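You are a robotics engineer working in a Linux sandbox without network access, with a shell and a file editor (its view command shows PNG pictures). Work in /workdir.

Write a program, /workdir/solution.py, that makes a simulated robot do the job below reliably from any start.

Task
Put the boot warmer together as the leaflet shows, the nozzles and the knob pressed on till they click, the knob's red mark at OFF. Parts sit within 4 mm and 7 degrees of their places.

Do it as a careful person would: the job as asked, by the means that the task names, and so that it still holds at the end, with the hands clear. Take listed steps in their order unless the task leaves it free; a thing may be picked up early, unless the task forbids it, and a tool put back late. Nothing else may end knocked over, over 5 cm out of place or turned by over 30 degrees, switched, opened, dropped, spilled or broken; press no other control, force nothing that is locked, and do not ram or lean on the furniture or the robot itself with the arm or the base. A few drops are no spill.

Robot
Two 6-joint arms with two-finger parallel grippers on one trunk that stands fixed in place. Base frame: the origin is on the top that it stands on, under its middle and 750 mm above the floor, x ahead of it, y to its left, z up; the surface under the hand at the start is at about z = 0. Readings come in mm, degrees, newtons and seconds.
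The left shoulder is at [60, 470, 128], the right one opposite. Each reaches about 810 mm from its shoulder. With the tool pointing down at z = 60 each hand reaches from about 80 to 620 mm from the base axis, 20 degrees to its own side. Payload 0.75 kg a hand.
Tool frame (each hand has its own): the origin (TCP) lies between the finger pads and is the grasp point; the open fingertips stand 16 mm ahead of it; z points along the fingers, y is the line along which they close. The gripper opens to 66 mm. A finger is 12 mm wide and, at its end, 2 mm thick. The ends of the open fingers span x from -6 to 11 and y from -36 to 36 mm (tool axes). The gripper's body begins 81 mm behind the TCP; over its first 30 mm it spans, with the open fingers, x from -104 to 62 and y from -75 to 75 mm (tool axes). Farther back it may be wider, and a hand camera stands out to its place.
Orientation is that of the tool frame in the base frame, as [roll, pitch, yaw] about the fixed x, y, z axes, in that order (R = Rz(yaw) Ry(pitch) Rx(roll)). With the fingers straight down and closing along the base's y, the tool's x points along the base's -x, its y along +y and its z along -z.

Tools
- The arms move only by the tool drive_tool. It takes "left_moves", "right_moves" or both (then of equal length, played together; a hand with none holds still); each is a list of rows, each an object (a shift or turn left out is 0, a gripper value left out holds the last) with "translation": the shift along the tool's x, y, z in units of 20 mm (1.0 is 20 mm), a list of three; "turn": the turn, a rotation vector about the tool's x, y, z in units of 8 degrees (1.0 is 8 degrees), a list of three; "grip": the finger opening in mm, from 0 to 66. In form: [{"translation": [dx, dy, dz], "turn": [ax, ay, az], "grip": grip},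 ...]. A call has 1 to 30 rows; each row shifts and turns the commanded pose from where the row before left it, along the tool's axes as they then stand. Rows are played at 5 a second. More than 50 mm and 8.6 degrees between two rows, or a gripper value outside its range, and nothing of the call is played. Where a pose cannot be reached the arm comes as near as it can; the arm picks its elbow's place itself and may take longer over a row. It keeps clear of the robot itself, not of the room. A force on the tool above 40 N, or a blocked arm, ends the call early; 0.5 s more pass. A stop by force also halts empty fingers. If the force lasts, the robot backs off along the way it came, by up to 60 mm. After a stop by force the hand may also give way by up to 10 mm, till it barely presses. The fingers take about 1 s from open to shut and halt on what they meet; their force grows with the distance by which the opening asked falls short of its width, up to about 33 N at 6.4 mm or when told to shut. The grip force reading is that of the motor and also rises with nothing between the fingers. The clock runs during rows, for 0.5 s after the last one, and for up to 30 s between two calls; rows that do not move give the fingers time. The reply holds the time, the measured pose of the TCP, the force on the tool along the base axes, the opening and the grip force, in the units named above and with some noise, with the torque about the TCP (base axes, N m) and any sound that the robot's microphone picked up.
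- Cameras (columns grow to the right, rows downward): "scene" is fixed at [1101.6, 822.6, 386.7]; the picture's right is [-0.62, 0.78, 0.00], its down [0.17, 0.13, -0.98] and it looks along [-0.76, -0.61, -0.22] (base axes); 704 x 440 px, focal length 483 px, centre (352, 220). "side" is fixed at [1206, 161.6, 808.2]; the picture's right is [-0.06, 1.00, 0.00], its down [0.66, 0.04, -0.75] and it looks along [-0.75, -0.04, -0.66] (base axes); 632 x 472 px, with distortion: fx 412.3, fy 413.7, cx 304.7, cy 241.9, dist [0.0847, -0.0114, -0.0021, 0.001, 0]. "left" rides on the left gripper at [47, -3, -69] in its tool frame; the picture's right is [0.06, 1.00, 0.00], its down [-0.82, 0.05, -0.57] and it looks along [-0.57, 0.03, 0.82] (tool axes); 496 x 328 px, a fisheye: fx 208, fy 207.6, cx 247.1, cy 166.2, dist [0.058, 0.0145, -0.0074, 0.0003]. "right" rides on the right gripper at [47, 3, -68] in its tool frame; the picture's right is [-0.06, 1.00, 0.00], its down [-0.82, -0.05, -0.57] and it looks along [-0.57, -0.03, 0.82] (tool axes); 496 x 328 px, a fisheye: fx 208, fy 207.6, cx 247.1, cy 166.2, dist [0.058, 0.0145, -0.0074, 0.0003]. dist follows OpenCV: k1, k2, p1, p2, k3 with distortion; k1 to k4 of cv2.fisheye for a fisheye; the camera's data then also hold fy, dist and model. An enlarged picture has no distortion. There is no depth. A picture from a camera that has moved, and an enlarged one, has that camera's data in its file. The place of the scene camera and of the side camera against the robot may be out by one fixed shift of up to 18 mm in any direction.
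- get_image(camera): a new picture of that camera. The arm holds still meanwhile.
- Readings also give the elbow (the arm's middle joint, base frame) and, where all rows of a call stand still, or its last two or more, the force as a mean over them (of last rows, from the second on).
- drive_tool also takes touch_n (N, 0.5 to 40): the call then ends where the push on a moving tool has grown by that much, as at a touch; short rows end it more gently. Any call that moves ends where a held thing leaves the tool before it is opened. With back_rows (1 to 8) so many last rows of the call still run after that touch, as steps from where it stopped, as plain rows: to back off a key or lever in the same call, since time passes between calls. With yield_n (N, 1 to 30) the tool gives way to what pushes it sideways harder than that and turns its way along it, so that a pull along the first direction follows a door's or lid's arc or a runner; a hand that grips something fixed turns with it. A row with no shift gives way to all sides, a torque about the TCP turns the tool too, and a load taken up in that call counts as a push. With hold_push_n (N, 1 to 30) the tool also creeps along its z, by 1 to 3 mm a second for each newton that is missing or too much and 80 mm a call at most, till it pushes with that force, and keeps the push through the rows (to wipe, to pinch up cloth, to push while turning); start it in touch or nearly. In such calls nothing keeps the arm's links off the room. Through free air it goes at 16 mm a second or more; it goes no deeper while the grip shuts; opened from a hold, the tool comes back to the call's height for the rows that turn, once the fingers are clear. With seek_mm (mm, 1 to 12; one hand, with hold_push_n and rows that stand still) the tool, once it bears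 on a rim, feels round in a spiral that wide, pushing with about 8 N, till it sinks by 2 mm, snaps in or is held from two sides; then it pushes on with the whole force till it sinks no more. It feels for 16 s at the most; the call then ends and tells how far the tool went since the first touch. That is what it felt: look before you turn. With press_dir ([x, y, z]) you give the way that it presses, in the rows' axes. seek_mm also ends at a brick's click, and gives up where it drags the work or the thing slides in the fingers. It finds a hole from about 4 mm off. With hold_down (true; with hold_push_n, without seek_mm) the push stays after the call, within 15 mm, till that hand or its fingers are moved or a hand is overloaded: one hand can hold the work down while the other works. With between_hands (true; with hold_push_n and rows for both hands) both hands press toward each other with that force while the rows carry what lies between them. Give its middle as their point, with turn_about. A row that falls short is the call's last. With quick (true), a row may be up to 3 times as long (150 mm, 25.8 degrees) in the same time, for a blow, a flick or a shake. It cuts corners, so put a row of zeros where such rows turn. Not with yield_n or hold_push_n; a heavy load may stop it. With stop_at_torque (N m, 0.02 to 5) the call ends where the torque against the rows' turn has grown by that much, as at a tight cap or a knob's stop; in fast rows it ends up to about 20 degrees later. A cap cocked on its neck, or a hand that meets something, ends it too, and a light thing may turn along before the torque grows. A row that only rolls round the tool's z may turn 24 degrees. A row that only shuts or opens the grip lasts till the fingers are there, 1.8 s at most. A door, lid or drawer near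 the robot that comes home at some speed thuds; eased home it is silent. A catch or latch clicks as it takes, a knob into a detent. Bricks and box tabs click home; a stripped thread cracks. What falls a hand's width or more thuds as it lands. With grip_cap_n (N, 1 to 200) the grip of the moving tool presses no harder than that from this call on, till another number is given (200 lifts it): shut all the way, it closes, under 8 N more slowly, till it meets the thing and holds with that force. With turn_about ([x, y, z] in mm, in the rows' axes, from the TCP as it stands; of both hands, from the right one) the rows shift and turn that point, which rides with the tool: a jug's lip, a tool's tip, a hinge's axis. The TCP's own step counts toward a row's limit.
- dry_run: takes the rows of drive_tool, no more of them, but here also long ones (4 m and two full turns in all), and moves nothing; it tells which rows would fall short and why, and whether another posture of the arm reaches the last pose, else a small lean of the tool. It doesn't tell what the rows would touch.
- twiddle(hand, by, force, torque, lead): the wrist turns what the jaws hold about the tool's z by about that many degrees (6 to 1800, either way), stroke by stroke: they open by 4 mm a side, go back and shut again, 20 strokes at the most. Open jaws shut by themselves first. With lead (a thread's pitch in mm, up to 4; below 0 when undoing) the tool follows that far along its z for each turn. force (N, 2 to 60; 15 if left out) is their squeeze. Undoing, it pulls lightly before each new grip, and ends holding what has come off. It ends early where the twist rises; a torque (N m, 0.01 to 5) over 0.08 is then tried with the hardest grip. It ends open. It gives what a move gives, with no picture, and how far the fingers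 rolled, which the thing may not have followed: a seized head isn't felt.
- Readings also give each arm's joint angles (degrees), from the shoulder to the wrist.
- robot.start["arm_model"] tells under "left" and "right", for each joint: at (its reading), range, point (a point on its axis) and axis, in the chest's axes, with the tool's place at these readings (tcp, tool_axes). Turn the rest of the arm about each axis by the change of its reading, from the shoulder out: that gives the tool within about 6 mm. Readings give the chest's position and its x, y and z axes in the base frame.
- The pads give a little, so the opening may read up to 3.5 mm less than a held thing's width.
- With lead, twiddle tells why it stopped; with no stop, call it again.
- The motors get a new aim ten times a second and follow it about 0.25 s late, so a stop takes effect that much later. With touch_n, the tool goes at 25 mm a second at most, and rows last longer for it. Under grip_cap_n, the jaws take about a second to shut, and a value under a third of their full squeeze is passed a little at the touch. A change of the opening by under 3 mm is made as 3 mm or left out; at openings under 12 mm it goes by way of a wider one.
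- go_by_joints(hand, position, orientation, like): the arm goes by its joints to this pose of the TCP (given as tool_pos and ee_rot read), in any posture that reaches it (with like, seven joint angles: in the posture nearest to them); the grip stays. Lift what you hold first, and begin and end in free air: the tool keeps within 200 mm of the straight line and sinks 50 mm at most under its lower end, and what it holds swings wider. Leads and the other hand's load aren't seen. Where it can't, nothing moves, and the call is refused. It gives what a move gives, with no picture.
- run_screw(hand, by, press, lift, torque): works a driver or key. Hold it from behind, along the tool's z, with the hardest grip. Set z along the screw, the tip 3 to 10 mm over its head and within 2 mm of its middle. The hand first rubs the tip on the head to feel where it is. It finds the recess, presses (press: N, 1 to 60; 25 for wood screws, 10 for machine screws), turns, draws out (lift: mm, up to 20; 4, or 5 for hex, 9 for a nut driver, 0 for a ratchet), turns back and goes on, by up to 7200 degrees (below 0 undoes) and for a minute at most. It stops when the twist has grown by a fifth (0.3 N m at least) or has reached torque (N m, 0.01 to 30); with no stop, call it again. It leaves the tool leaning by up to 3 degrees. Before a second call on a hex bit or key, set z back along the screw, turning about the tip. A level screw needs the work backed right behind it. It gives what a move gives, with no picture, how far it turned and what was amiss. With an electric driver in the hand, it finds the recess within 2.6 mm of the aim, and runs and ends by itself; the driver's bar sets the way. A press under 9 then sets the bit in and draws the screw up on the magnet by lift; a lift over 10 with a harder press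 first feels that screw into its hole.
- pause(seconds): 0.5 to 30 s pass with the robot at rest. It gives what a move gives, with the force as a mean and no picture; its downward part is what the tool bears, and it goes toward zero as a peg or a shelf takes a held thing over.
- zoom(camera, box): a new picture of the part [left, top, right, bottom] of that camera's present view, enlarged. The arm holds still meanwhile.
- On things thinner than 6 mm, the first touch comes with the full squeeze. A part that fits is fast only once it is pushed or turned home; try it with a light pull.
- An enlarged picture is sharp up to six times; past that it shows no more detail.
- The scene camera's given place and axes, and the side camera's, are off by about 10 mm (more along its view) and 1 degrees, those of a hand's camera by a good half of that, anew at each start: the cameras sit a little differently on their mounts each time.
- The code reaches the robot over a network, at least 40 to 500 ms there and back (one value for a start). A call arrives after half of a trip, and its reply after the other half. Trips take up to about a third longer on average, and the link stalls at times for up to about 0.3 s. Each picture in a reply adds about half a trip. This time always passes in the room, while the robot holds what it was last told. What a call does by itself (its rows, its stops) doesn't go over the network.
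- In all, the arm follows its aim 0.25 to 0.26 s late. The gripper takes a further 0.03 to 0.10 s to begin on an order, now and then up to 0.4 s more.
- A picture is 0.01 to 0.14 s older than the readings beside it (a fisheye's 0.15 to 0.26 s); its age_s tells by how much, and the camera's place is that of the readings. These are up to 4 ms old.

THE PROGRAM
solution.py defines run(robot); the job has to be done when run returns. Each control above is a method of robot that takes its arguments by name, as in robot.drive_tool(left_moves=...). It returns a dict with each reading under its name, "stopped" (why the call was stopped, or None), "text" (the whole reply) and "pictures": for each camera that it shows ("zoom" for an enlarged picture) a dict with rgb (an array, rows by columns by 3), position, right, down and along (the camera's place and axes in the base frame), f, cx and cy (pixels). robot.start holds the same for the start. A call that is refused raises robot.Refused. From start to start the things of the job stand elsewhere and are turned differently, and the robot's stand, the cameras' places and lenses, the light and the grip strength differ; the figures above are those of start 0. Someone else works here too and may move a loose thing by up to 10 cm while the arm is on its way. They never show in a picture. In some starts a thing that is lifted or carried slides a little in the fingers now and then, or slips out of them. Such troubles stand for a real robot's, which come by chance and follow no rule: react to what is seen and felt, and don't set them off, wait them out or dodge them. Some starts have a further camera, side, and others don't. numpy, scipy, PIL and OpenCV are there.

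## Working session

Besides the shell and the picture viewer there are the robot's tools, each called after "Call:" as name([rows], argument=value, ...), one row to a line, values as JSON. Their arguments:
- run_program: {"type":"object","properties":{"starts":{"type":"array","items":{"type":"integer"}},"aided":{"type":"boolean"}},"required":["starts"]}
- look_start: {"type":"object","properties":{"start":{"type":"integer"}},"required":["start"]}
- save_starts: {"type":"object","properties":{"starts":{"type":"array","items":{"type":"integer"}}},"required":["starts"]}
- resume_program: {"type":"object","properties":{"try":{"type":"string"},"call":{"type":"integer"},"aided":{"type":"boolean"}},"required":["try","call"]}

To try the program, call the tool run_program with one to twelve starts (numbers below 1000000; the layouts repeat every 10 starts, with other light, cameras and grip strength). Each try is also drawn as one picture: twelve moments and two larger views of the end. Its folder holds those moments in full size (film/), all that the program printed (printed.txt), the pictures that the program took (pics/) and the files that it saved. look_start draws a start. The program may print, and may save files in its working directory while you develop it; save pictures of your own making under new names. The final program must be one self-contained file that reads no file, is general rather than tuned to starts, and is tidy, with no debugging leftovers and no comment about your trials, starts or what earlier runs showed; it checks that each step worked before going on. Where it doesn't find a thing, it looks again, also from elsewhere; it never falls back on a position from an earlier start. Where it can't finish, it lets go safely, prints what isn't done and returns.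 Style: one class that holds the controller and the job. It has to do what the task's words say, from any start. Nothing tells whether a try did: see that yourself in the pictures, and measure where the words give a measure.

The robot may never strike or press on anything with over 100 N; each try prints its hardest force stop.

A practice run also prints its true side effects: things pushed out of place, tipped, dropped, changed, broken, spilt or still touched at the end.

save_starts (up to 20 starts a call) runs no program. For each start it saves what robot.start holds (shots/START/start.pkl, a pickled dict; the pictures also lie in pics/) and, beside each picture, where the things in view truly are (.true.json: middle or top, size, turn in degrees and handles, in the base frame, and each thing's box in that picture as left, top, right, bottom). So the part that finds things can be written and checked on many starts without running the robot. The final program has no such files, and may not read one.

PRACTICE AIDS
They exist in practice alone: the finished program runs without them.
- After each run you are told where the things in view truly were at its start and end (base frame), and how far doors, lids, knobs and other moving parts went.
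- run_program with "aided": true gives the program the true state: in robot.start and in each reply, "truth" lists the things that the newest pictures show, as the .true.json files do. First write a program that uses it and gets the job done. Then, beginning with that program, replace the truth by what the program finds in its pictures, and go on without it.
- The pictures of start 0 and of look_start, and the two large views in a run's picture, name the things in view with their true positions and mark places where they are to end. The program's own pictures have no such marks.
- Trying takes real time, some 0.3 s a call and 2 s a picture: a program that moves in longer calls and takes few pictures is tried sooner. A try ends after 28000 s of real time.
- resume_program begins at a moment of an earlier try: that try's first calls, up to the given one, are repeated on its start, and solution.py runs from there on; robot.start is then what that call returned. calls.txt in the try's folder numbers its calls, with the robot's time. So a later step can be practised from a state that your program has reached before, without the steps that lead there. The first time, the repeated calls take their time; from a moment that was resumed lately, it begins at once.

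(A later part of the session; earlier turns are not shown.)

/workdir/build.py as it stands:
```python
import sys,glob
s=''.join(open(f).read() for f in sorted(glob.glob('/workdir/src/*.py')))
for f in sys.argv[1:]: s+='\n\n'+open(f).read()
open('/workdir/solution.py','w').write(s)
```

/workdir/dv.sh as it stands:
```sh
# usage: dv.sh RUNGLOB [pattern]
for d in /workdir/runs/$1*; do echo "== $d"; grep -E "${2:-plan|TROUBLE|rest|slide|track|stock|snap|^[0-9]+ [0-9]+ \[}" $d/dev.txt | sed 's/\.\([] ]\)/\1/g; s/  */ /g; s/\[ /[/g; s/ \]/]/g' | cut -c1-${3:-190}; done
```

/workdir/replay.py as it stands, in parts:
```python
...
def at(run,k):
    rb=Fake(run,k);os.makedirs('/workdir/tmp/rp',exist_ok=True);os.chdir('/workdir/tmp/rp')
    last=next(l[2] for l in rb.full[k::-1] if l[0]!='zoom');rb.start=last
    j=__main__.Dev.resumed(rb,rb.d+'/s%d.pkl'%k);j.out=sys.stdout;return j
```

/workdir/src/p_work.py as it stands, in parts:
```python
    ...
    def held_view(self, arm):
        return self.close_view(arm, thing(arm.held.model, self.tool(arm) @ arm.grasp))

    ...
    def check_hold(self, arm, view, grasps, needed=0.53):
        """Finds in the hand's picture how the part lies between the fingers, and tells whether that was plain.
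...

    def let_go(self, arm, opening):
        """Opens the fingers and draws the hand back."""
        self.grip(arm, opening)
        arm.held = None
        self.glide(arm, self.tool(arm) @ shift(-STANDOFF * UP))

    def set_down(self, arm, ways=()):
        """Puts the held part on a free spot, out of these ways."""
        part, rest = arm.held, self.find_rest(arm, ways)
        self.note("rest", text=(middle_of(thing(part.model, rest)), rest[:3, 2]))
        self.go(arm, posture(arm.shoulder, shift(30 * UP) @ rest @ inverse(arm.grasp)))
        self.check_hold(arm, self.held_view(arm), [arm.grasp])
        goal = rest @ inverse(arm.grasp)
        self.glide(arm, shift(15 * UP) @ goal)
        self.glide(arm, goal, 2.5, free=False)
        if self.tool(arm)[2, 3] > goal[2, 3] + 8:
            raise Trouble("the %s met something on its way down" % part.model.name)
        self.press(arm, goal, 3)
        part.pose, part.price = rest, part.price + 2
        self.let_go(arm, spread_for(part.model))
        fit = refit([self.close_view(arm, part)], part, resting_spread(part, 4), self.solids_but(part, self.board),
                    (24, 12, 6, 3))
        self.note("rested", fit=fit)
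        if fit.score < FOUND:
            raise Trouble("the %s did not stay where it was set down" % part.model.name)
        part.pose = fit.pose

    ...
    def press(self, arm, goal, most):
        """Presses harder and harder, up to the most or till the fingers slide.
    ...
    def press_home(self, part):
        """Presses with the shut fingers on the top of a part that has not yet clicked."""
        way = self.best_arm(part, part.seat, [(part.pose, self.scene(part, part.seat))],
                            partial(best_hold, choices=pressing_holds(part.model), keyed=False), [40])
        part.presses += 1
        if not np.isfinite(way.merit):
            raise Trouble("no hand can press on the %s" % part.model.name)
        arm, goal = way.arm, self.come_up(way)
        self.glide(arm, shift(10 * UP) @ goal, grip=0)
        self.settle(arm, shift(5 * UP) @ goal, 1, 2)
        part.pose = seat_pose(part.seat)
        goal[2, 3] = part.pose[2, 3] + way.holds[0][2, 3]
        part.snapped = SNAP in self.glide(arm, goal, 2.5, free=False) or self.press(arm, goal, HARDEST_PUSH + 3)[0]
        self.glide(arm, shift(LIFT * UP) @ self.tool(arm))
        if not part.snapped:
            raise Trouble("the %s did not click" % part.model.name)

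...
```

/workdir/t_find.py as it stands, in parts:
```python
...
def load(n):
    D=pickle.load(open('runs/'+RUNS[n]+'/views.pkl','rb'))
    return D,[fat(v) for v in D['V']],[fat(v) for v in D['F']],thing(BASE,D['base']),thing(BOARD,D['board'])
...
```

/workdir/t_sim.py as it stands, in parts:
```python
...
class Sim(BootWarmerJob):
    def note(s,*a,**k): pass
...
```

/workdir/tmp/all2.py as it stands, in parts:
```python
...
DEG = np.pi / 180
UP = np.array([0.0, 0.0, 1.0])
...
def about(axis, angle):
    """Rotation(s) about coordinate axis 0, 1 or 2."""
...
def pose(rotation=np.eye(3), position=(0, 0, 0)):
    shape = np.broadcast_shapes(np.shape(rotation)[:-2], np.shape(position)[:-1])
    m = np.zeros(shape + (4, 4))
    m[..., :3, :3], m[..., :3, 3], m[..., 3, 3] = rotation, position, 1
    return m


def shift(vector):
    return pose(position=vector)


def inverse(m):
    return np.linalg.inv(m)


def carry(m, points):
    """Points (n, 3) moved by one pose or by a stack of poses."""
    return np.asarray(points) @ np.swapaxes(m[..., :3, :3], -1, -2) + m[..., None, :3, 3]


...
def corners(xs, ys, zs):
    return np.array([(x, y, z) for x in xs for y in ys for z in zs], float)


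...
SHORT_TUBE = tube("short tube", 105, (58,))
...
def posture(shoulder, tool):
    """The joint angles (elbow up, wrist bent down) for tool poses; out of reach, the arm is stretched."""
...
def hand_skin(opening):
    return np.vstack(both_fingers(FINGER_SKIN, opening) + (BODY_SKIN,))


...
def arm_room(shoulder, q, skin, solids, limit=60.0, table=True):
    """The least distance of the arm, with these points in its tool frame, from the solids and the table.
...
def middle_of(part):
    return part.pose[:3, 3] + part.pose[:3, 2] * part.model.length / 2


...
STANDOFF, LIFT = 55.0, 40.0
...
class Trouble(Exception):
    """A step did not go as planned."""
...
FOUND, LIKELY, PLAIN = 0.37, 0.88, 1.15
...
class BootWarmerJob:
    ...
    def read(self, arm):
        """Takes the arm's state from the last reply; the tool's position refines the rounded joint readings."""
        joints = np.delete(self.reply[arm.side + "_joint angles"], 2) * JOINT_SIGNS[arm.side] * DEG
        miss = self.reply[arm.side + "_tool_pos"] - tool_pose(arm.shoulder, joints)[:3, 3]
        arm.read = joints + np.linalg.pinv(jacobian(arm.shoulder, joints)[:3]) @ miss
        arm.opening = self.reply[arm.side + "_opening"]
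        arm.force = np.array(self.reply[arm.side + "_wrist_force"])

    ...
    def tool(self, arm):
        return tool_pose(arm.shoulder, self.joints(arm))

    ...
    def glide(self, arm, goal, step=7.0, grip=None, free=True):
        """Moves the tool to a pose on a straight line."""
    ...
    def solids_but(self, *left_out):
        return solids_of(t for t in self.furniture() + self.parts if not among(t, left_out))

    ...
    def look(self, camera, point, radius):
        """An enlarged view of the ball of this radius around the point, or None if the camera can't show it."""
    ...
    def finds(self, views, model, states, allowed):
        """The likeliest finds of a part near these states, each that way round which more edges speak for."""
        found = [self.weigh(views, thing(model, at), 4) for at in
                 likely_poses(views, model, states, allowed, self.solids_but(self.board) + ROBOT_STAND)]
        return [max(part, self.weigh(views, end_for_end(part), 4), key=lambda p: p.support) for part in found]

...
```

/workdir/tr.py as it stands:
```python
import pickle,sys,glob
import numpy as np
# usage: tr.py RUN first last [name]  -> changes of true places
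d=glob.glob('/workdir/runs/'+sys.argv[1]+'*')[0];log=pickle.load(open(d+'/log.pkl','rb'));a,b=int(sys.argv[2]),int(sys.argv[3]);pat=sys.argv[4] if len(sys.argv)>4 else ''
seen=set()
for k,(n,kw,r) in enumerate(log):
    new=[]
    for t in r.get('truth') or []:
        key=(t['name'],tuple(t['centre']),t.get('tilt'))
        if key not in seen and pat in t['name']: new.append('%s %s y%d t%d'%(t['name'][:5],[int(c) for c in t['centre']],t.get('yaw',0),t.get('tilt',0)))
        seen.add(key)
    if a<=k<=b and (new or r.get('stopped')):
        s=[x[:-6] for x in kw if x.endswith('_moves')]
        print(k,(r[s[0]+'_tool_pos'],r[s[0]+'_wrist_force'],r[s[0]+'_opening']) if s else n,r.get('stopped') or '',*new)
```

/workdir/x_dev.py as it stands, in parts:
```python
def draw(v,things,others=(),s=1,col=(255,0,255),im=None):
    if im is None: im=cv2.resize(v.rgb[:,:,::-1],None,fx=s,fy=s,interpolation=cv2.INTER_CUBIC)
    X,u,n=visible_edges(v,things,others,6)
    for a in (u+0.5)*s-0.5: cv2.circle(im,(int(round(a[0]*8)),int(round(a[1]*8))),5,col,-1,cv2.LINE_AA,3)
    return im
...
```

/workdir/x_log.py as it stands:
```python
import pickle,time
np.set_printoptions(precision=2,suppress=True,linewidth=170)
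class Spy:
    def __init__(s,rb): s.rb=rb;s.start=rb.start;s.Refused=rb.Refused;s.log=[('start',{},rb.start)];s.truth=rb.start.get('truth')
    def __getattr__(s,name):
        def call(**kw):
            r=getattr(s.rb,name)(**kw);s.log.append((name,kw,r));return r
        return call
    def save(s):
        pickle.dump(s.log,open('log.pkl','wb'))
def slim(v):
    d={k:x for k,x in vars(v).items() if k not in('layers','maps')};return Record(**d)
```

```bash
cd /workdir && bash dv.sh 027_start50 "plan|TROUBLE|rest|DROP|found|grip|hold|pick|lift" 170 | tail -42; python3 tr.py 027_start50 195 245 short | cut -c1-200 | head -40
```

```text
135 362 grip off [0.34 0.14 -0.72] [0.03 0.08 -0.18] F [0 0 0.8] op 29.9
135 362 lift (array([0., 0., 0]), array([True, True, True, True]))
138 367 DROP short lift from [-180, 36, 80] -> [('short', [-180, 36, 53], 0)]
138 367 TROUBLE dropped on purpose
140 375 rest (array([193.75, 59.28, 52.5]), array([0., 0., 1]))
142 381 hold score 0.40 n179 moved [2.54 -3.25 -9.59] [-4.71 -1.39 -0.06] #14
149 396 rested score 0.23 n174
149 396 TROUBLE the short tube did not stay where it was set down
164 440 found [('boot ', array([341., -262., 24]), 0.01, 1.43), ('mitte', array([449., -165., 19]), -0.19, 1.33), ('short', array([190., 31., 17]), 0.04, 1.18), 'lead', a
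170 470 found [('mitte', array([450., -165., 19]), -0.19, 1.34), ('boot ', array([341., -261., 25]), 0.01, 1.34), ('short', array([191., 31., 17]), 0.04, 1.18), 'lead', a
176 506 found [('mitte', array([450., -165., 19]), -0.19, 1.33), ('boot ', array([341., -261., 25]), 0.02, 1.26), ('short', array([191., 31., 17]), 0.03, 1.16), 'lead', a
184 551 found [('mitte', array([450., -165., 19]), -0.19, 1.32), ('boot ', array([341., -261., 25]), 0.01, 1.25), ('short', array([190., 31., 17]), 0.03, 1.22), 'lead', a
184 551 plan short tube m-1.9 at [552 201 62] left seat tilt25 z58 b6 sk0 op52 q[-37 41 60 25 74 -83]
186 577 pick score 0.60 n229 moved [-0.85 1.18 -0.47] [-0.45 -0.34 0] #15
196 598 grip off [-0.39 -0.45 0.42] [-0.05 -0.09 -0.11] F [2.5 -1.9 1.7] op 30.6
196 598 lift (array([0., 0., 0]), array([True, True, True, True]))
199 603 DROP short lift from [181, 34, 79] -> [('short', [179, 31, 53], 0)]
199 603 TROUBLE dropped on purpose
201 610 rest (array([403.91, 343.57, 52.5]), array([0., 0., 1]))
204 626 hold score 0.38 n174 moved [2.39 2.18 -5.7] [-3.2 3.32 -0.2] #16
205 629 TROUBLE stopped in row 7 (left hand): the force on the tool passed its limit at 50 N (the readings are from after the stop); the commanded pose is now the measure
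207 633 rest (array([287.05, 126.59, 52.5]), array([0., 0., 1]))
210 645 hold score 0.37 n172 moved [-1.21 2.26 -6.46] [-4.02 -1.82 -0.02] #17
211 648 TROUBLE stopped in row 7 (left hand): the force on the tool passed its limit at 45 N (the readings are from after the stop); the commanded pose is now the measure
213 652 rest (array([326.76, 171.57, 52.5]), array([0., 0., 1]))
215 657 hold score 0.40 n170 moved [-2.75 1.65 -9.06] [1.21 2.42 0.13] #18
216 660 TROUBLE stopped in row 7 (left hand): the force on the tool passed its limit at 46 N (the readings are from after the stop); the commanded pose is now the measure
218 664 rest (array([505.46, 373.97, 52.5]), array([0., 0., 1]))
221 674 hold score 0.38 n166 moved [-0.95 0.12 -12.85] [-0.11 6.62 -0.08] #19
223 679 TROUBLE stopped in row 7 (left hand): the force on the tool passed its limit at 44 N (the readings are from after the stop); the commanded pose is now the measure
225 682 rest (array([465.75, 328.99, 52.5]), array([0., 0., 1]))
227 687 hold score 0.32 n168 moved [-0.98 1.11 -9.46] [-0.22 2.05 0.21] #20
229 693 TROUBLE stopped in row 11 (left hand): the force on the tool passed its limit at 41 N (the readings are from after the stop); the commanded pose is now the measur
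231 696 rest (array([423.77, 366.05, 52.5]), array([0., 0., 1]))
234 707 hold score 0.30 n151 moved [0.88 1.29 5.49] [4.92 -0.08 0.34] #21
235 710 TROUBLE stopped in row 6 (left hand): the force on the tool passed its limit at 46 N (the readings are from after the stop); the commanded pose is now the measure
237 714 rest (array([403.91, 343.57, 52.5]), array([0., 0., 1]))
239 718 hold score 0.39 n182 moved [3.46 3.51 -6.14] [0.15 -0.56 -0.13] #22
240 721 TROUBLE stopped in row 5 (left hand): the force on the tool passed its limit at 50 N (the readings are from after the stop); the commanded pose is now the measure
242 724 rest (array([285.91, 167.61, 52.5]), array([0., 0., 1]))
244 732 hold score 0.38 n173 moved [3.29 3.08 -8.42] [0.94 -0.86 -0.05] #23
245 735 TROUBLE stopped in row 5 (left hand): the force on the tool passed its limit at 44 N (the readings are from after the stop); the commanded pose is now the measure
196 ([549.6, 191.0, 74.7], [2.5, -1.9, 1.7], 30.6)  short [552, 199, 62] y48 t1
197 ([549.5, 191.3, 101.2], [-0.4, 0.7, -0.4], 30.6)  short [552, 199, 88] y48 t0
198 ([549.4, 191.6, 115.4], [3.3, -2.2, 0.3], 40.5)  short [552, 198, 62] y47 t0
201 ([547.8, 192.1, 157.6], [-0.5, 1.2, -1.5], 30.1)  short [551, 200, 103] y51 t0
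202 ([436.4, 240.9, 142.3], [4.4, -2.0, -0.4], 30.1)  short [425, 262, 97] y-67 t28
203 ([412.0, 344.9, 100.6], [-1.3, 0.1, 2.0], 30.1)  short [413, 342, 53] y-129 t2
205 ([412.8, 343.9, 100.1], [-0.5, 0.6, 3.3], 30.4) stopped in row 7 (left hand): the force on the tool passed its limit at 50 N (the readings are from after the stop); the commanded pose is now the m
206 ([412.8, 343.9, 100.1], [-0.6, 0.0, -0.6], 30.1)  short [413, 341, 53] y-128 t2
207 ([414.3, 344.0, 144.0], [-0.2, -0.3, -1.5], 30.1)  short [415, 341, 97] y-129 t2
208 ([362.9, 149.5, 115.5], [2.8, -2.4, 0.5], 30.1)  short [367, 159, 65] y-59 t8
209 ([285.1, 118.7, 104.9], [0.6, -0.7, 6.8], 30.1)  short [290, 122, 53] y-49 t1
211 ([287.1, 115.0, 104.4], [0.9, -0.5, 1.4], 30.1) stopped in row 7 (left hand): the force on the tool passed its limit at 45 N (the readings are from after the stop); the commanded pose is now the m
213 ([287.5, 115.9, 150.6], [-0.1, 0.2, -1.3], 30.1)  short [292, 118, 99] y-48 t0
214 ([326.0, 160.6, 106.8], [-0.6, 0.1, 6.3], 30.1)  short [330, 168, 53] y-8 t2
216 ([329.2, 158.0, 106.4], [0.4, 1.9, 1.7], 30.1) stopped in row 7 (left hand): the force on the tool passed its limit at 46 N (the readings are from after the stop); the commanded pose is now the me
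217 ([329.1, 158.0, 106.4], [0.0, 0.5, 0.4], 30.1)  short [334, 165, 53] y-8 t1
218 ([329.5, 157.6, 152.4], [0.3, 0.3, -0.3], 30.1)  short [334, 163, 99] y-8 t2
219 ([516.9, 352.7, 110.6], [3.1, -1.2, -1.1], 30.1)  short [517, 357, 58] y7 t4
220 ([509.1, 364.3, 106.5], [0.1, -1.4, 8.5], 30.1)  short [510, 369, 53] y12 t3
222 ([511.9, 364.5, 106.0], [-4.4, 0.3, 26.9], 30.1)  short [514, 369, 53] y12 t3
223 ([513.6, 364.2, 106.5], [-1.1, -0.2, 3.3], 30.1) stopped in row 7 (left hand): the force on the tool passed its limit at 44 N (the readings are from after the stop); the commanded pose is now the 
225 ([515.3, 364.9, 152.7], [3.2, -1.5, 0.0], 30.1)  short [518, 369, 99] y13 t2
226 ([469.1, 324.4, 105.8], [-1.4, 0.4, 6.7], 30.1)  short [470, 329, 53] y-7 t4
228 ([470.3, 321.6, 105.5], [-1.3, 2.1, 23.3], 30.1)  short [472, 326, 53] y-8 t3
229 ([472.2, 320.2, 105.7], [-0.2, -0.3, 3.4], 30.1) stopped in row 11 (left hand): the force on the tool passed its limit at 41 N (the readings are from after the stop); the commanded pose is now the
231 ([473.7, 321.8, 150.9], [1.3, -1.2, -0.6], 30.1)  short [477, 325, 98] y-7 t2
232 ([464.3, 360.0, 102.6], [4.3, -1.1, 5.0], 30.1)  short [465, 367, 54] y-69 t12
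233 ([429.8, 367.3, 101.1], [2.2, 1.0, 7.8], 30.1)  short [434, 368, 54] y-87 t7
235 ([429.9, 366.4, 101.4], [-2.0, 0.0, 4.2], 30.1) stopped in row 6 (left hand): the force on the tool passed its limit at 46 N (the readings are from after the stop); the commanded pose is now the m
237 ([431.1, 366.9, 145.5], [-0.2, 0.0, -1.5], 30.1)  short [436, 368, 98] y-86 t8
238 ([412.8, 344.9, 101.1], [1.4, 2.3, 12.1], 30.1)  short [417, 346, 54] y-126 t9
240 ([411.2, 344.7, 101.3], [-1.4, 0.6, 4.8], 30.1) stopped in row 5 (left hand): the force on the tool passed its limit at 50 N (the readings are from after the stop); the commanded pose is now the m
241 ([411.3, 344.7, 101.4], [-3.1, 1.1, -0.4], 30.1)  short [417, 345, 54] y-126 t9
242 ([413.2, 344.8, 145.1], [1.2, 0.1, -0.2], 30.1)  short [418, 346, 98] y-126 t10
243 ([294.1, 166.4, 100.8], [2.9, 3.1, 13.4], 30.1)  short [299, 169, 54] y-126 t9
245 ([289.4, 163.3, 100.9], [-2.1, 1.0, 2.1], 30.1) stopped in row 5 (left hand): the force on the tool passed its limit at 44 N (the readings are from after the stop); the commanded pose is now the m
```

View /workdir/runs/027_start50/film.png

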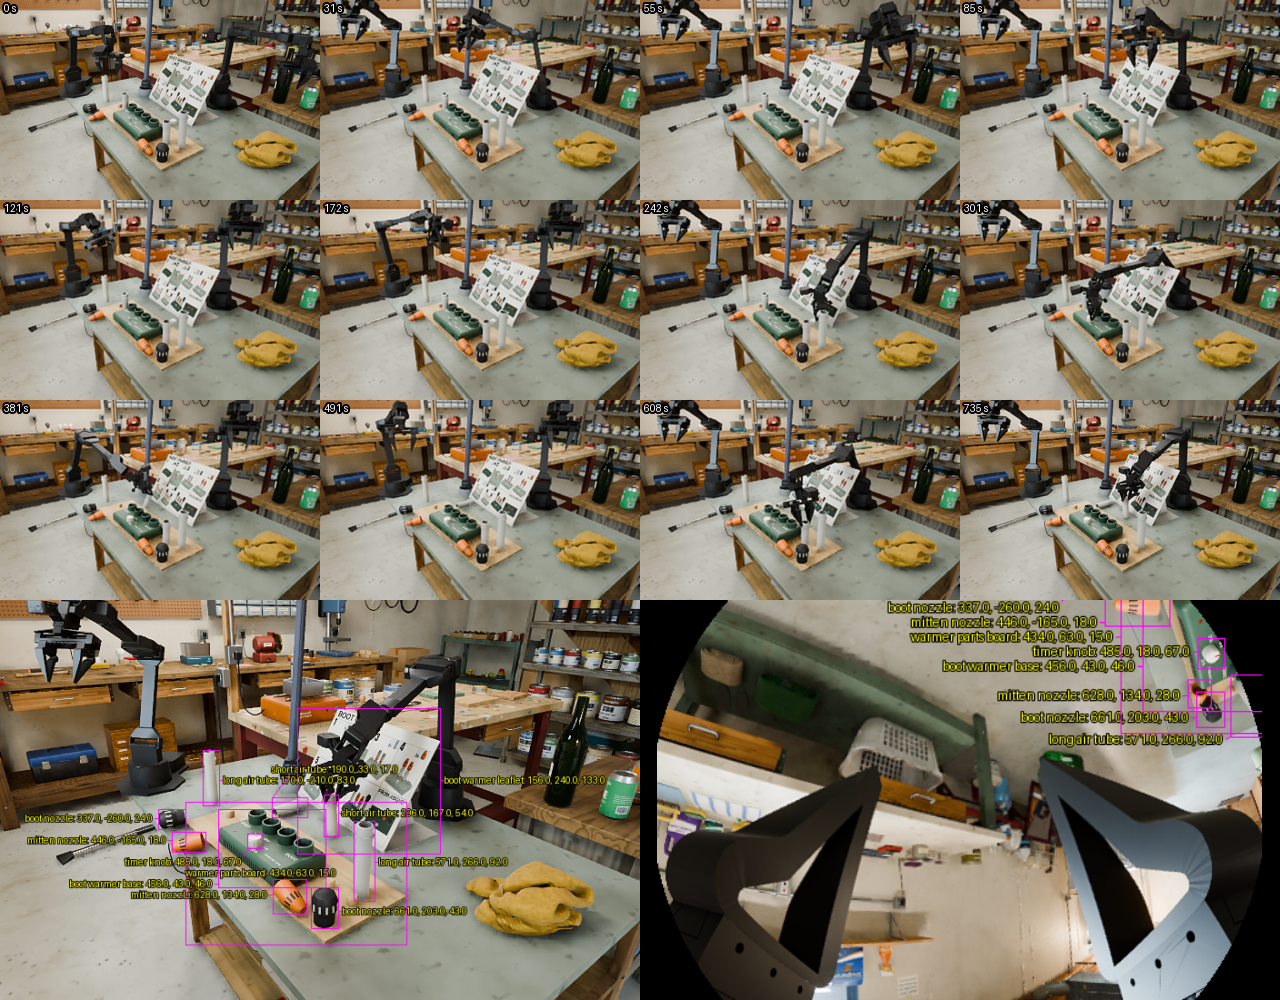

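```bash
cd /workdir && cat > t_slip.py <<'E'
import glob,pickle,numpy as np,sys
for d in sorted(glob.glob('runs/0[2-9]*')):
    try: log=pickle.load(open(d+'/log.pkl','rb'));L=open(d+'/dev.txt').read().split('\n')
    except: continue
    for k,(n,kw,r) in enumerate(log):
        if 'left the tool' in (r.get('stopped') or ''):
            s=[x[:-6] for x in kw if x.endswith('_moves')][0];pl=[l for l in L if ' plan ' in l and int(l.split()[0])<k][-1];name=pl.split()[3]
            g=[int(l.split()[0]) for l in L if ' grip ' in l and int(l.split()[0])<k][-1]
            print(d[5:],k,'+%d'%(k-g),' '.join(pl.split()[3:12]),r['stopped'][:18])
            for i in range(k-1,min(k+3,len(log))):
                q=log[i][2]
                if log[i][0]=='zoom': continue
                p=q[s+'_tool_pos'];T=sorted([t for t in q.get('truth') or [] if name in t['name']],key=lambda t:np.linalg.norm(np.subtract(t['centre'],p)))
                print('    ',i,p,'op',q[s+'_opening'],'gf',q[s+'_grasp_force'],T and (T[0]['centre'],T[0].get('tilt')))
E
python3 t_slip.py | cut -c1-150
```

```text
023_start20 204 +1 mitten nozzle m-2.0 at [ 396. -181. 19.]L right stopped in row 12 
     203 [388.6, -168.1, 33.7] op 38.5 gf 29.8 ([393.0, -178.0, 18.0], 100)
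     204 [387.8, -169.5, 73.2] op 15.1 gf 0.0 ([416.0, -154.0, 19.0], 101)
     205 [387.8, -169.5, 73.2] op 0.0 gf 24.8 ([510.0, -184.0, -85.0], 121)
     206 [387.8, -169.5, 73.2] op 50.4 gf 0.1 ([619.0, 134.0, 28.0], 101)
023_start26 195 +3 short tube m-1.5 at [546. 202. 62.] left seat stopped in row 30 
     195 [563.9, 241.2, 368.9] op 1.2 gf 0.0 ([445.0, 96.0, 110.0], 0)
     196 [563.8, 241.1, 369.0] op 0.0 gf 24.1 ([445.0, 96.0, 110.0], 0)
     197 [373.9, 470.6, 402.2] op 0.0 gf 24.5 ([364.0, 544.0, 18.0], 88)
024_start30 231 +1 mitten nozzle m-1.3 at [ 402. -174. 19.]L right stopped in row 9 (
     230 [395.0, -161.0, 32.6] op 38.9 gf 27.8 ([400.0, -174.0, 19.0], 101)
     231 [396.1, -160.6, 67.8] op 0.0 gf 22.9 ([397.0, -172.0, 19.0], 101)
     232 [396.1, -160.6, 68.2] op 0.0 gf 22.6 ([397.0, -172.0, 19.0], 101)
     233 [396.1, -160.6, 68.2] op 49.9 gf 0.1 ([397.0, -172.0, 19.0], 101)
024_start30 594 +3 short tube m-2.4 at [234. -33. 26.]L right seat stopped in row 10 
     594 [267.6, -28.6, 173.9] op 9.6 gf 0.1 ([228.0, 52.0, 24.0], 83)
     595 [267.5, -28.0, 173.6] op 0.0 gf 22.5 ([404.0, 103.0, 121.0], 27)
     596 [425.0, -300.6, 309.3] op 0.0 gf 22.3 ([404.0, 103.0, 121.0], 27)
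024_start35 314 +1 mitten nozzle m-2.6 at [ 346. -107. 28.]L right stopped in row 9 (
     313 [326.8, -95.3, 36.6] op 39.4 gf 23.5 ([342.0, -102.0, 27.0], 100)
     314 [326.6, -95.3, 68.1] op 0.0 gf 8.2 ([364.0, -87.0, 28.0], 101)
     315 [326.8, -95.3, 68.8] op 0.0 gf 19.2 ([353.0, -110.0, 28.0], 101)
     316 [326.7, -95.5, 68.5] op 50.3 gf 0.1 ([353.0, -110.0, 27.0], 100)
024_start35 642 +3 boot nozzle m-0.6 at [ 36. -172. 26.]L right stopped in row 30 
     642 [203.0, -155.9, 137.4] op 22.8 gf 0.0 ([129.0, -256.0, 36.0], 126)
     643 [203.4, -155.8, 136.9] op 0.0 gf 16.9 ([55.0, -331.0, 25.0], 90)
     644 [374.0, -465.9, 394.5] op 0.0 gf 17.5 ([49.0, -336.0, 24.0], 90)
027_start53 248 +1 mitten nozzle m-3.9 at [ 358. -111. 28.]L right stopped in row 10 
     247 [346.5, -119.7, 32.9] op 38.8 gf 24.8 ([361.0, -108.0, 28.0], 100)
     248 [344.7, -114.8, 66.1] op 9.0 gf 0.0 ([354.0, -107.0, 27.0], 100)
     249 [344.7, -114.7, 66.2] op 0.0 gf 19.1 ([354.0, -107.0, 27.0], 100)
     250 [344.8, -114.7, 66.2] op 49.5 gf 0.0 ([354.0, -107.0, 27.0], 100)
```

```bash
cd /workdir && cat > t_mit.py <<'E'
import glob,re
for d in sorted(glob.glob('runs/02[1-9]*')):
    try: L=open(d+'/dev.txt').read().split('\n')
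    except: continue
    for i,l in enumerate(L):
        if ' plan mitten' in l and ']L' in l:
            nxt=[]
            for m in L[i+1:]:
                if ' plan ' in m: break
                nxt.append(m)
            f=[m for m in nxt if ' firm ' in m];g=[m for m in nxt if ' grip ' in m];h=[m for m in nxt if ' hold ' in m or 'TROUBLE' in m]
            if not f: continue
            sq=lambda s:re.sub(r'\[ ','[',re.sub(' +',' ',s))
            print(d[5:].replace('start',''),sq(l.split(']L')[1].split(' q')[0]),f[0].split('firm')[1],sq(g[0].split('off')[1].split(']')[0]),'SLIP' if 'left the' in h[0] else sq(h[0].split('moved')[-1].split('#')[0])[:48])
E
python3 t_mit.py | cut -c1-165
```

```text
022_16  right seat tilt55 z18 b3 sk0 op61  (38.8, 30.9)  [0.06 -0.58 0.32  [0.36 -0.41 -0.57] [-1.16 0.27 -0.41] 
022_16  left PINCH tilt61 flip z30 b9 sk16 op63  (38.8, 31.9)  [-1.18 -0.8 -0.67  [0.28 0.89 0.08] [-0.09 0.65 5.17] 
022_16  left seat tilt55 z18 b3 sk0 op61  (39.1, 30.4)  [0.91 0.02 1.59  [-0.78 -0.08 -0.95] [-0.22 0.28 1.91] 
022_5  right seat tilt55 z18 b7 sk0 op61  (39.8, 30.7)  [-0.21 -0.13 -0.01  [0.51 0.01 -0.18] [0.48 0.17 1.76] 
022_5  right PINCH tilt52 flip z46 b10 sk25 op63  (32.5, 31.7)  [-0.24 0.48 0.87  [3.52 4.05 -1.1 ] [-0.38 1.36 -4.74] 
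022_7  right seat tilt95 z18 b3 sk0 op61  (38.1, 30.2)  [-0.46 0.44 -0.52  [-0.2 0.22 -0.58] [0.06 0.06 -0.02] 
022_7  right seat tilt65 z18 b3 sk0 op61  (38.9, 29.7)  [-0.78 0.71 0.53  [-0.3 0.41 -0.37] [0.16 0.12 0.81] 
022_7  left PINCH tilt67 z30 b11 sk5 op49  (40.2, 27.9)  [-11.41 -15.66 4.32  [2.39 -2.37 3.93] [10.23 -2.32 -6.09] 
022_7  left seat tilt55 z18 b3 sk0 op61  (38.6, 30.0)  [-1.03 -0.24 1.58  [0.12 -1.21 0.12] [-0.24 -0.44 -0.83] 
023_20  right seat tilt55 z18 b3 sk0 op61  (38.5, 29.8)  [0.05 -0.03 0.85 SLIP
023_20  left PINCH tilt106 z30 b12 sk10 op63  (39.2, 30.4)  [0.33 0.49 -0.58  [-0.34 0.06 -0.46] [0.65 -0.3 -0.81] 
023_20  left seat tilt55 z18 b3 sk0 op61  (39.2, 30.3)  [0.12 0.53 -0.33  [0.43 -0.17 -0.07] [0.11 -0.14 0.4 ] 
023_21  right PINCH tilt99 z30 b3 sk3 op63  (39.2, 24.8)  [-0.06 2.23 4.53  [0.61 -0.76 0.71] [-0.85 -0.51 -4.85] 
023_21  left seat tilt55 z18 b3 sk0 op61  (39.5, 24.4)  [0.26 -0.23 0.08  [-0.35 0.33 -0.35] [0.28 -0.13 0.42] 
023_24  right PINCH tilt101 z16 b4 sk7 op63  (38.3, 32.7)  [-0.41 0.36 0.17  [-1.95 0.3 2.21] [0.63 -0.4 2.43] 
023_24  right seat tilt55 z18 b3 sk0 op61  (39.6, 31.9)  [0.03 -0.53 0.88  [0.35 -0.37 -0.25] [0.11 -0.28 -0.47] 
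023_28  right PINCH tilt96 z30 b4 sk0 op63  (39.3, 22.6)  [0.74 0.23 2.45  [0.31 0.61 -0.63] [0.57 -0.21 0.23] 
023_28  left seat tilt55 z18 b3 sk0 op61  (39.3, 21.9)  [0.32 0.14 -0.75  [0.1 -0.13 -0.75] [0.02 -0.1 -0.27] 
023_29  right seat tilt75 z18 b3 sk0 op61  (38.8, 31.9)  [-1.32 -0.41 0.15  [0.2 1.54 -1.6 ] [1.16 -0.75 -0.04] 
024_30  right seat tilt55 z18 b3 sk0 op61  (38.9, 27.8)  [1.44 0.3 1.29 SLIP
024_30  right seat tilt55 z18 b3 sk0 op61  (39.4, 27.9)  [0.77 -0.48 0.6   [-0.55 -0.25 0.4 ] [-0.06 -0.03 0.96] 
024_30  right seat tilt45 z18 b3 sk0 op61  (39.4, 27.3)  [0.34 0.05 1.99  [-0.42 -0.29 -0.53] [-1.04 -0.82 0.61] 
024_31  left seat tilt85 z18 b3 sk0 op61  (38.7, 29.2)  [0.59 0.18 0.67  [0.47 -0.16 -0.6 ] [-0.12 -0.38 -0.74] 
024_31  left seat tilt65 z18 b3 sk0 op61  (39.4, 29.6)  [0.8 -1. 1.11  [0.46 0.48 0.26] [0.13 0.02 -0.07] 
024_34  left seat tilt75 z18 b7 sk0 op61  (39.1, 29.9)  [0.69 -0.96 1.53  [0.21 1.51 0.81] [0.27 0.65 2.29] 
024_34  left seat tilt75 z18 b3 sk0 op61  (38.9, 30.5)  [1. -0.22 1.29  [1.11 0.37 -0.25] [0.28 -0.45 -1.4 ] 
024_35  right seat tilt55 z18 b7 sk0 op61  (39.4, 23.5)  [-0.17 0.56 1.15 SLIP
024_35  right seat tilt65 z18 b7 sk0 op61  (40.0, 22.9)  [-0.98 -0.27 0.71  [0.64 0.01 0.28] [0.38 0.4 0.94] 
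024_38  right seat tilt85 z18 b3 sk0 op61  (38.3, 27.9)  [-1.06 -1.05 -1.74  [-0.96 0.37 -0.61] [0.68 -0.37 -1.56] 
024_38  left seat tilt55 z31 b7 sk0 op61  (39.4, 28.4)  [0.36 -0.12 -0.94  [0.09 0.51 0.23] [0.16 0.72 0.96] 
024_38  left seat tilt55 z18 b3 sk0 op61  (38.6, 28.5)  [-0.38 1.9 0.17  [-0.03 0.28 0.65] [0.31 0.04 -1.11] 
024_38  right seat tilt75 z18 b3 sk0 op61  (39.1, 27.5)  [-0.14 -0.1 1.47  [-0.18 0.84 1.1 ] [0.25 0.02 -0.81] 
025_22  right seat tilt55 z31 b3 sk0 op61  (39.1, 31.1)  [0.12 -0.17 2.18  [0.15 0.15 0.69] [-0.01 -0.21 0.02] 
025_33  right seat tilt75 z18 b3 sk0 op61  (38.1, 32.3)  [-0.84 0.52 -0.21  [0.54 -0.18 1.35] [-0.2 0.02 -0.32] 
025_39  right seat tilt75 z18 b3 sk0 op61  (38.7, 31.1)  [-0.24 0.81 0.43  [0.53 0.87 -0.77] [1.38 -0.95 0.59] 
025_40  right seat tilt55 z18 b3 sk0 op61  (39.2, 30.7)  [0.19 0.12 0.36  [0.64 0.08 -0.06] [0.09 0.1 -1.04] 
025_40  left PINCH tilt100 z16 b15 sk14 op63  (38.8, 31.0)  [0.57 -0.25 1.4   [-0.1 -3.68 -2.09] [-1.51 2.65 -11.07] 
025_40  left seat tilt55 z18 b3 sk0 op61  (39.6, 31.8)  [0.29 1.43 0.28  [-0.12 0.23 -0.55] [-0.02 -0.35 -2.19] 
026_36  right seat tilt55 z18 b3 sk0 op61  (39.2, 28.5)  [1.25 -0.39 0.61  [-1.41 -0.73 -1.07] [-0.81 0.77 -2.52] 
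026_36  left PINCH tilt56 flip z16 b6 sk8 op63  (39.2, 28.0)  [-1.98 0.69 -3.32  [1.08 2.46 -0.5 ] [0.47 -1.97 -6.85] 
026_36  left seat tilt55 z18 b3 sk0 op61  (39.2, 27.8)  [0.21 -0.4 -0.29  [0.14 -0.29 -0.44] [-0.29 0.09 0.53] 
026_45  right seat tilt55 z18 b7 sk0 op61  (39.8, 26.5)  [0.86 0.08 0.39  [0.77 0.35 -0.09] [0.32 -0.13 0.64] 
026_47  right PINCH tilt106 flip z30 b4 sk1 op63  (38.1, 32.8)  [0.79 0.03 -0.22  [-1.18 -0.2 -0.03] [-0.45 -0.65 -0.96] 
026_47  right seat tilt55 z18 b3 sk0 op61  (38.6, 32.4)  [-1.16 -0.19 -0.02  [-0.72 -0.24 -0.09] [0.38 0.63 -0.21] 
026_47  left PINCH tilt65 z46 b8 sk9 op63  (36.4, 32.3)  [0.71 -0.11 2.13  [-0.13 -0.98 0.02] [0.48 -0.19 -0.94] 
026_48  right seat tilt85 z18 b3 sk0 op61  (38.5, 29.0)  [0.33 -1.68 0.9   [0.19 1.22 0.52] [0.64 -0.12 -0.07] 
027_49  right seat tilt75 z18 b3 sk0 op61  (38.9, 28.2)  [-0.13 0.56 0.12  [-0.19 0.9 -1.06] [0.81 -0.31 1.08] 
027_51  left seat tilt85 z18 b3 sk0 op61  (38.9, 29.9)  [0.15 0.63 1.62  [-0.39 -0.14 0.08] [-0.17 -0.33 -1.61] 
027_53  right seat tilt75 z18 b3 sk0 op61  (38.8, 24.8)  [0.08 -0.31 -0.36 SLIP
027_53  right seat tilt75 z18 b7 sk0 op61  (40.0, 25.3)  [0.22 2.93 0.43 276 581 TROUBLE dropped on purpose
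027_53  right seat tilt85 z31 b3 sk0 op61  (39.0, 25.3)  [0.42 -0.52 2.12 312 670 TROUBLE dropped on purpose
027_53  right seat tilt75 z18 b3 sk0 op61  (38.8, 25.2)  [0.7 0.89 1.02 346 752 TROUBLE dropped on purpose
027_53  right seat tilt85 z18 b7 sk0 op61  (40.2, 24.8)  [-1.38 -0.04 3.02  [1.03 0.11 0.4 ] [0.11 -0.49 -2.09] 
```

```bash
cd /workdir && cat > t_inhand.py <<'E'
from replay import *
from __main__ import *
run='027_start50'
ims=[]
for k0,ks in((122,(142,)),(184,(204,215,221,239))):
    k0=max(int(f.split('/s')[-1][:-4]) for f in glob.glob('/workdir/runs/%s/s[0-9]*.pkl'%run) if int(f.split('/s')[-1][:-4])<ks[0])
    for k in ks:
        j=at(run,k0);rb=j.robot;j.reply=rb.full[k-1][2];rb.k=k-1;side=rb.full[k][1]['camera']
        for a in j.arms: j.read(a)
        arm=[a for a in j.arms if a.side==side][0];tool=j.tool(arm)
        T=min([t for l in rb.full[k-3:k+1] for t in l[2].get('truth') or [] if 'short' in t['name']][::-1],key=lambda t:np.linalg.norm(t['centre']-tool[:3,3])//60)
        view=j.look(side,tool[:3,3],70);model=SHORT_TUBE;t0=time.time()
        axes=np.array([about(1,a)@UP for a in np.arange(36)*10*DEG]);st=[np.r_[(3,0,6)+t*a+n*np.cross(a,(0,1,0)),a] for a in axes for t in np.arange(-.5,.51,.05)*model.length for n in(-8,0,8)]
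        st=np.array(st);st=np.c_[carry(tool,st[:,:3]),st[:,3:]@tool[:3,:3].T]
        j.parts=[p for p in j.parts if p.model is not model]
        F=sorted(j.finds([view],model,st,askew),key=lambda p:-p.merit)
        print(k,T['centre'],T['tilt'],[(middle_of(p).round().tolist(),round(float(p.pose[2,2]),2),round(float(p.merit),2)) for p in F[:3]],'%.0f s'%(time.time()-t0))
        ims.append(cv2.resize(draw(view,[F[0]]),(330,330)))
cv2.imwrite('/workdir/tmp/a.jpg',np.hstack(ims))
E
python3 t_inhand.py
```

```text
142 [202.0, 55.0, 54.0] 23 [([196.0, 57.0, 94.0], -0.88, 0.79), ([199.0, 58.0, 82.0], 0.96, 0.74), ([203.0, 56.0, 58.0], 0.99, 0.72)] 1 s
204 [413.0, 342.0, 53.0] 2 [([410.0, 344.0, 53.0], 1.0, 1.15), ([389.0, 318.0, 66.0], -0.62, 0.87), ([390.0, 318.0, 66.0], -0.63, 0.83)] 1 s
215 [330.0, 168.0, 53.0] 2 [([328.0, 168.0, 53.0], 1.0, 1.16), ([328.0, 168.0, 53.0], 1.0, 1.16), ([355.0, 162.0, 73.0], -0.62, 0.74)] 1 s
221 [510.0, 369.0, 53.0] 3 [([508.0, 371.0, 54.0], 1.0, 1.15), ([544.0, 366.0, 67.0], -0.6, 0.82), ([510.0, 371.0, 66.0], 0.98, 0.64)] 1 s
239 [417.0, 346.0, 54.0] 9 [([414.0, 347.0, 54.0], 0.99, 1.15), ([388.0, 315.0, 66.0], -0.63, 0.91), ([388.0, 314.0, 66.0], -0.61, 0.87)] 1 s
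```

View /workdir/tmp/a.jpg

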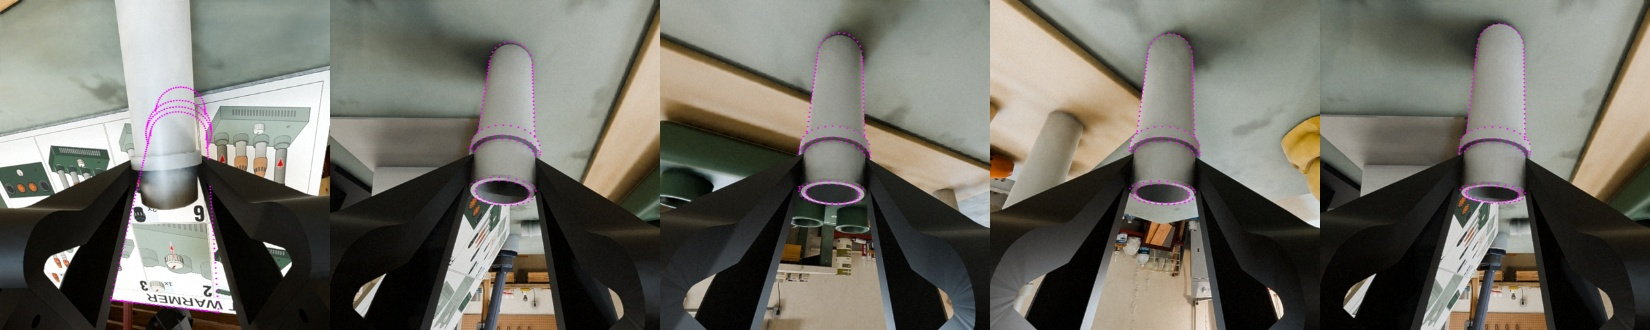

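```bash
cd /workdir && python3 - <<'E'
def sub(p,a,b,n=1):
    s=open(p).read();assert s.count(a)>=1,(p,a);assert n is None or s.count(a)==n,(p,a,s.count(a));open(p,'w').write(s.replace(a,b))
P='src/p_work.py'
sub(P,'''    def let_go(self, arm, opening):''','''    def find_in_hand(self, arm):
        """Searches with all cameras for a part that may have slid or swung far between the fingers.

        If it can't be made out, it is taken to hang as low as it could."""
        part, tool, reach = arm.held, self.tool(arm), arm.held.model.length / 2
        views = [self.look(camera, tool[:3, 3], 2 * reach + 30) for camera in (arm.side, *self.fixed)]
        frames = tool @ pose(about(1, np.arange(36) * 10 * DEG), (3, 0, 6))
        spots = corners((-8, 0, 8), (0,), np.linspace(-reach, reach, 21))
        states = np.c_[carry(frames, spots).reshape(-1, 3), np.repeat(frames[:, :3, 2], len(spots), 0)]
        self.parts = [other for other in self.parts if other is not part]
        found = max(self.finds([view for view in views if view], part.model, states, askew), key=lambda f: f.merit)
        self.parts.append(part)
        self.note("in hand", [view for view in views if view], found, text=(found.merit, middle_of(found)))
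        slid = [tool @ arm.grasp @ shift((arm.grasp[:3, 2] @ -arm.grasp[:3, 3] - end) * UP) for end in (0, 2 * reach)]
        part.pose = found.pose if found.merit > LIKELY else min(slid, key=lambda at: at[2, 3])
        arm.grasp = inverse(tool) @ part.pose

    def let_go(self, arm, opening):''')
sub(P,'''        """Puts the held part on a free spot, out of these ways."""''','''        """Puts the held part on a free spot, out of these ways. If its hold is not plain, the hand feels its way."""''')
sub(P,'''        self.check_hold(arm, self.held_view(arm), [arm.grasp])
        goal = rest @ inverse(arm.grasp)
        self.glide(arm, shift(15 * UP) @ goal)
        self.glide(arm, goal, 2.5, free=False)
        if self.tool(arm)[2, 3] > goal[2, 3] + 8:
            raise Trouble("the %s met something on its way down" % part.model.name)
        self.press(arm, goal, 3)
''','''        plain = self.check_hold(arm, self.held_view(arm), [arm.grasp])
        goal, ground = rest @ inverse(arm.grasp), self.solids_but(part)
        for height in np.arange(21, -1 if plain else -part.model.length, -7):
            stop = shift(height * UP) @ goal
            if height < 0 and arm_room(arm.shoulder, posture(arm.shoulder, stop), hand_skin(arm.opening), ground) < 1:
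                break
            self.glide(arm, stop, 5 if height > 10 else 2.5, free=False)
            if self.tool(arm)[2, 3] > stop[2, 3] + 6:
                break
        if plain and self.tool(arm)[2, 3] > goal[2, 3] + 8:
            raise Trouble("the %s met something on its way down" % part.model.name)
        self.press(arm, goal if plain else self.tool(arm), 3)
''')
sub(P,'''                self.glide(arm, shift(LIFT * UP) @ self.tool(arm))
                self.set_down(arm)''','''                self.find_in_hand(arm)
                self.glide(arm, shift(LIFT * UP) @ self.tool(arm))
                self.set_down(arm)''')
E
bash dv.sh 027_start5[13] "plan|TROUBLE|rest|DROP|found|mark" 150 | grep -v "plan .* m-[0-4]"
```

```text
== /workdir/runs/027_start51
77 218 DROP knob lift from [126, 152, 24] -> [('timer', [119, 185, 1], 180)]
77 218 TROUBLE dropped on purpose
91 251 found [('knob', array([387., 269., 10]), -1.0, 1.38), 'lead', array([], dtype=float64)]
118 357 rest (array([327.51, -118.05, 24.7]), array([0.77, -0.64, 0]))
129 392 rested score 0.57 n144
142 427 rest (array([327.51, -118.05, 19]), array([0., 0., 1]))
152 452 rested score 0.55 n145
202 539 mark 1.2859973196272731
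260 659 DROP short carry from [-41, 97, 134] -> [('short', [-105, 185, 9], 88)]
260 659 TROUBLE dropped on purpose
280 693 found [('short', array([229., 109., 18]), 0.04, 1.14), 'lead', array([[229., 109., 18]])]
285 753 found [('short', array([229., 109., 18]), 0.04, 1.17), 'lead', array([], dtype=float64)]
285 753 plan short tube m-8.3 at [229 109 18]L left seat tilt65 z58 b6 sk0 op52 q[-69 33 84 7 85 26]
285 753 plan short tube m-7.8 at [229 109 18]L right PINCH tilt76 flip z101 b7 sk2 op54 q[73 38 73 0 57 -14]
298 819 rest (array([327.51, -118.05, 61.5]), array([0., 0., 1]))
309 850 rested score 0.59 n266
505 1237 plan long tube m-6.2 at [160 -244 17]L right PINCH tilt105 flip z22 b4 sk2 op54 q[61 14 116 3 66 7]
519 1274 rest (array([285.28, -160.67, 26.61]), array([-0.94, -0.34, 0.02]))
528 1295 rested score 0.84 n108
677 1587 found ['lead', array([], dtype=float64)]
== /workdir/runs/027_start53
107 255 mark -0.3269131276914633
248 523 TROUBLE stopped in row 10 (right hand): the held thing left the tool; the commanded pose is now the measured one
261 550 found ['lead', array([], dtype=float64)]
276 581 DROP mitte lift from [-173, -48, 39] -> [('mitte', [-176, -51, 18], 100)]
276 581 TROUBLE dropped on purpose
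291 624 found ['lead', array([], dtype=float64)]
312 670 DROP mitte lift from [-178, -50, 53] -> [('mitte', [-174, -50, 19], 101)]
312 670 TROUBLE dropped on purpose
327 710 found ['lead', array([], dtype=float64)]
346 752 DROP mitte lift from [-174, -49, 41] -> [('mitte', [-181, -53, 19], 101)]
346 752 TROUBLE dropped on purpose
362 798 found ['lead', array([], dtype=float64)]
476 1027 DROP long carry from [-180, 19, 137] -> [('long ', [-221, 52, 18], 89)]
476 1027 TROUBLE dropped on purpose
489 1065 found [('long ', array([247., -70., 27]), 0.02, 1.39), 'lead', array([[247., -70., 27]])]
494 1087 found [('long ', array([247., -70., 27]), 0.02, 1.43), 'lead', array([], dtype=float64)]
611 1333 rest (array([691.91, 280.64, 33.5]), array([0., 0., 1]))
621 1356 rested score 0.62 n178
678 1448 found ['lead', array([], dtype=float64)]
```

```bash
cd /workdir && sed -i 's/shift((arm.grasp\[:3, 2\] @ -arm.grasp\[:3, 3\] - end) \* UP)/shift((inverse(arm.grasp)[2, 3] - end) * UP)/' src/p_work.py && grep -n "slid = " src/p_work.py && python3 build.py x_log.py x_dev.py x7.py
```

```text
110:        slid = [tool @ arm.grasp @ shift((inverse(arm.grasp)[2, 3] - end) * UP) for end in (0, 2 * reach)]
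```

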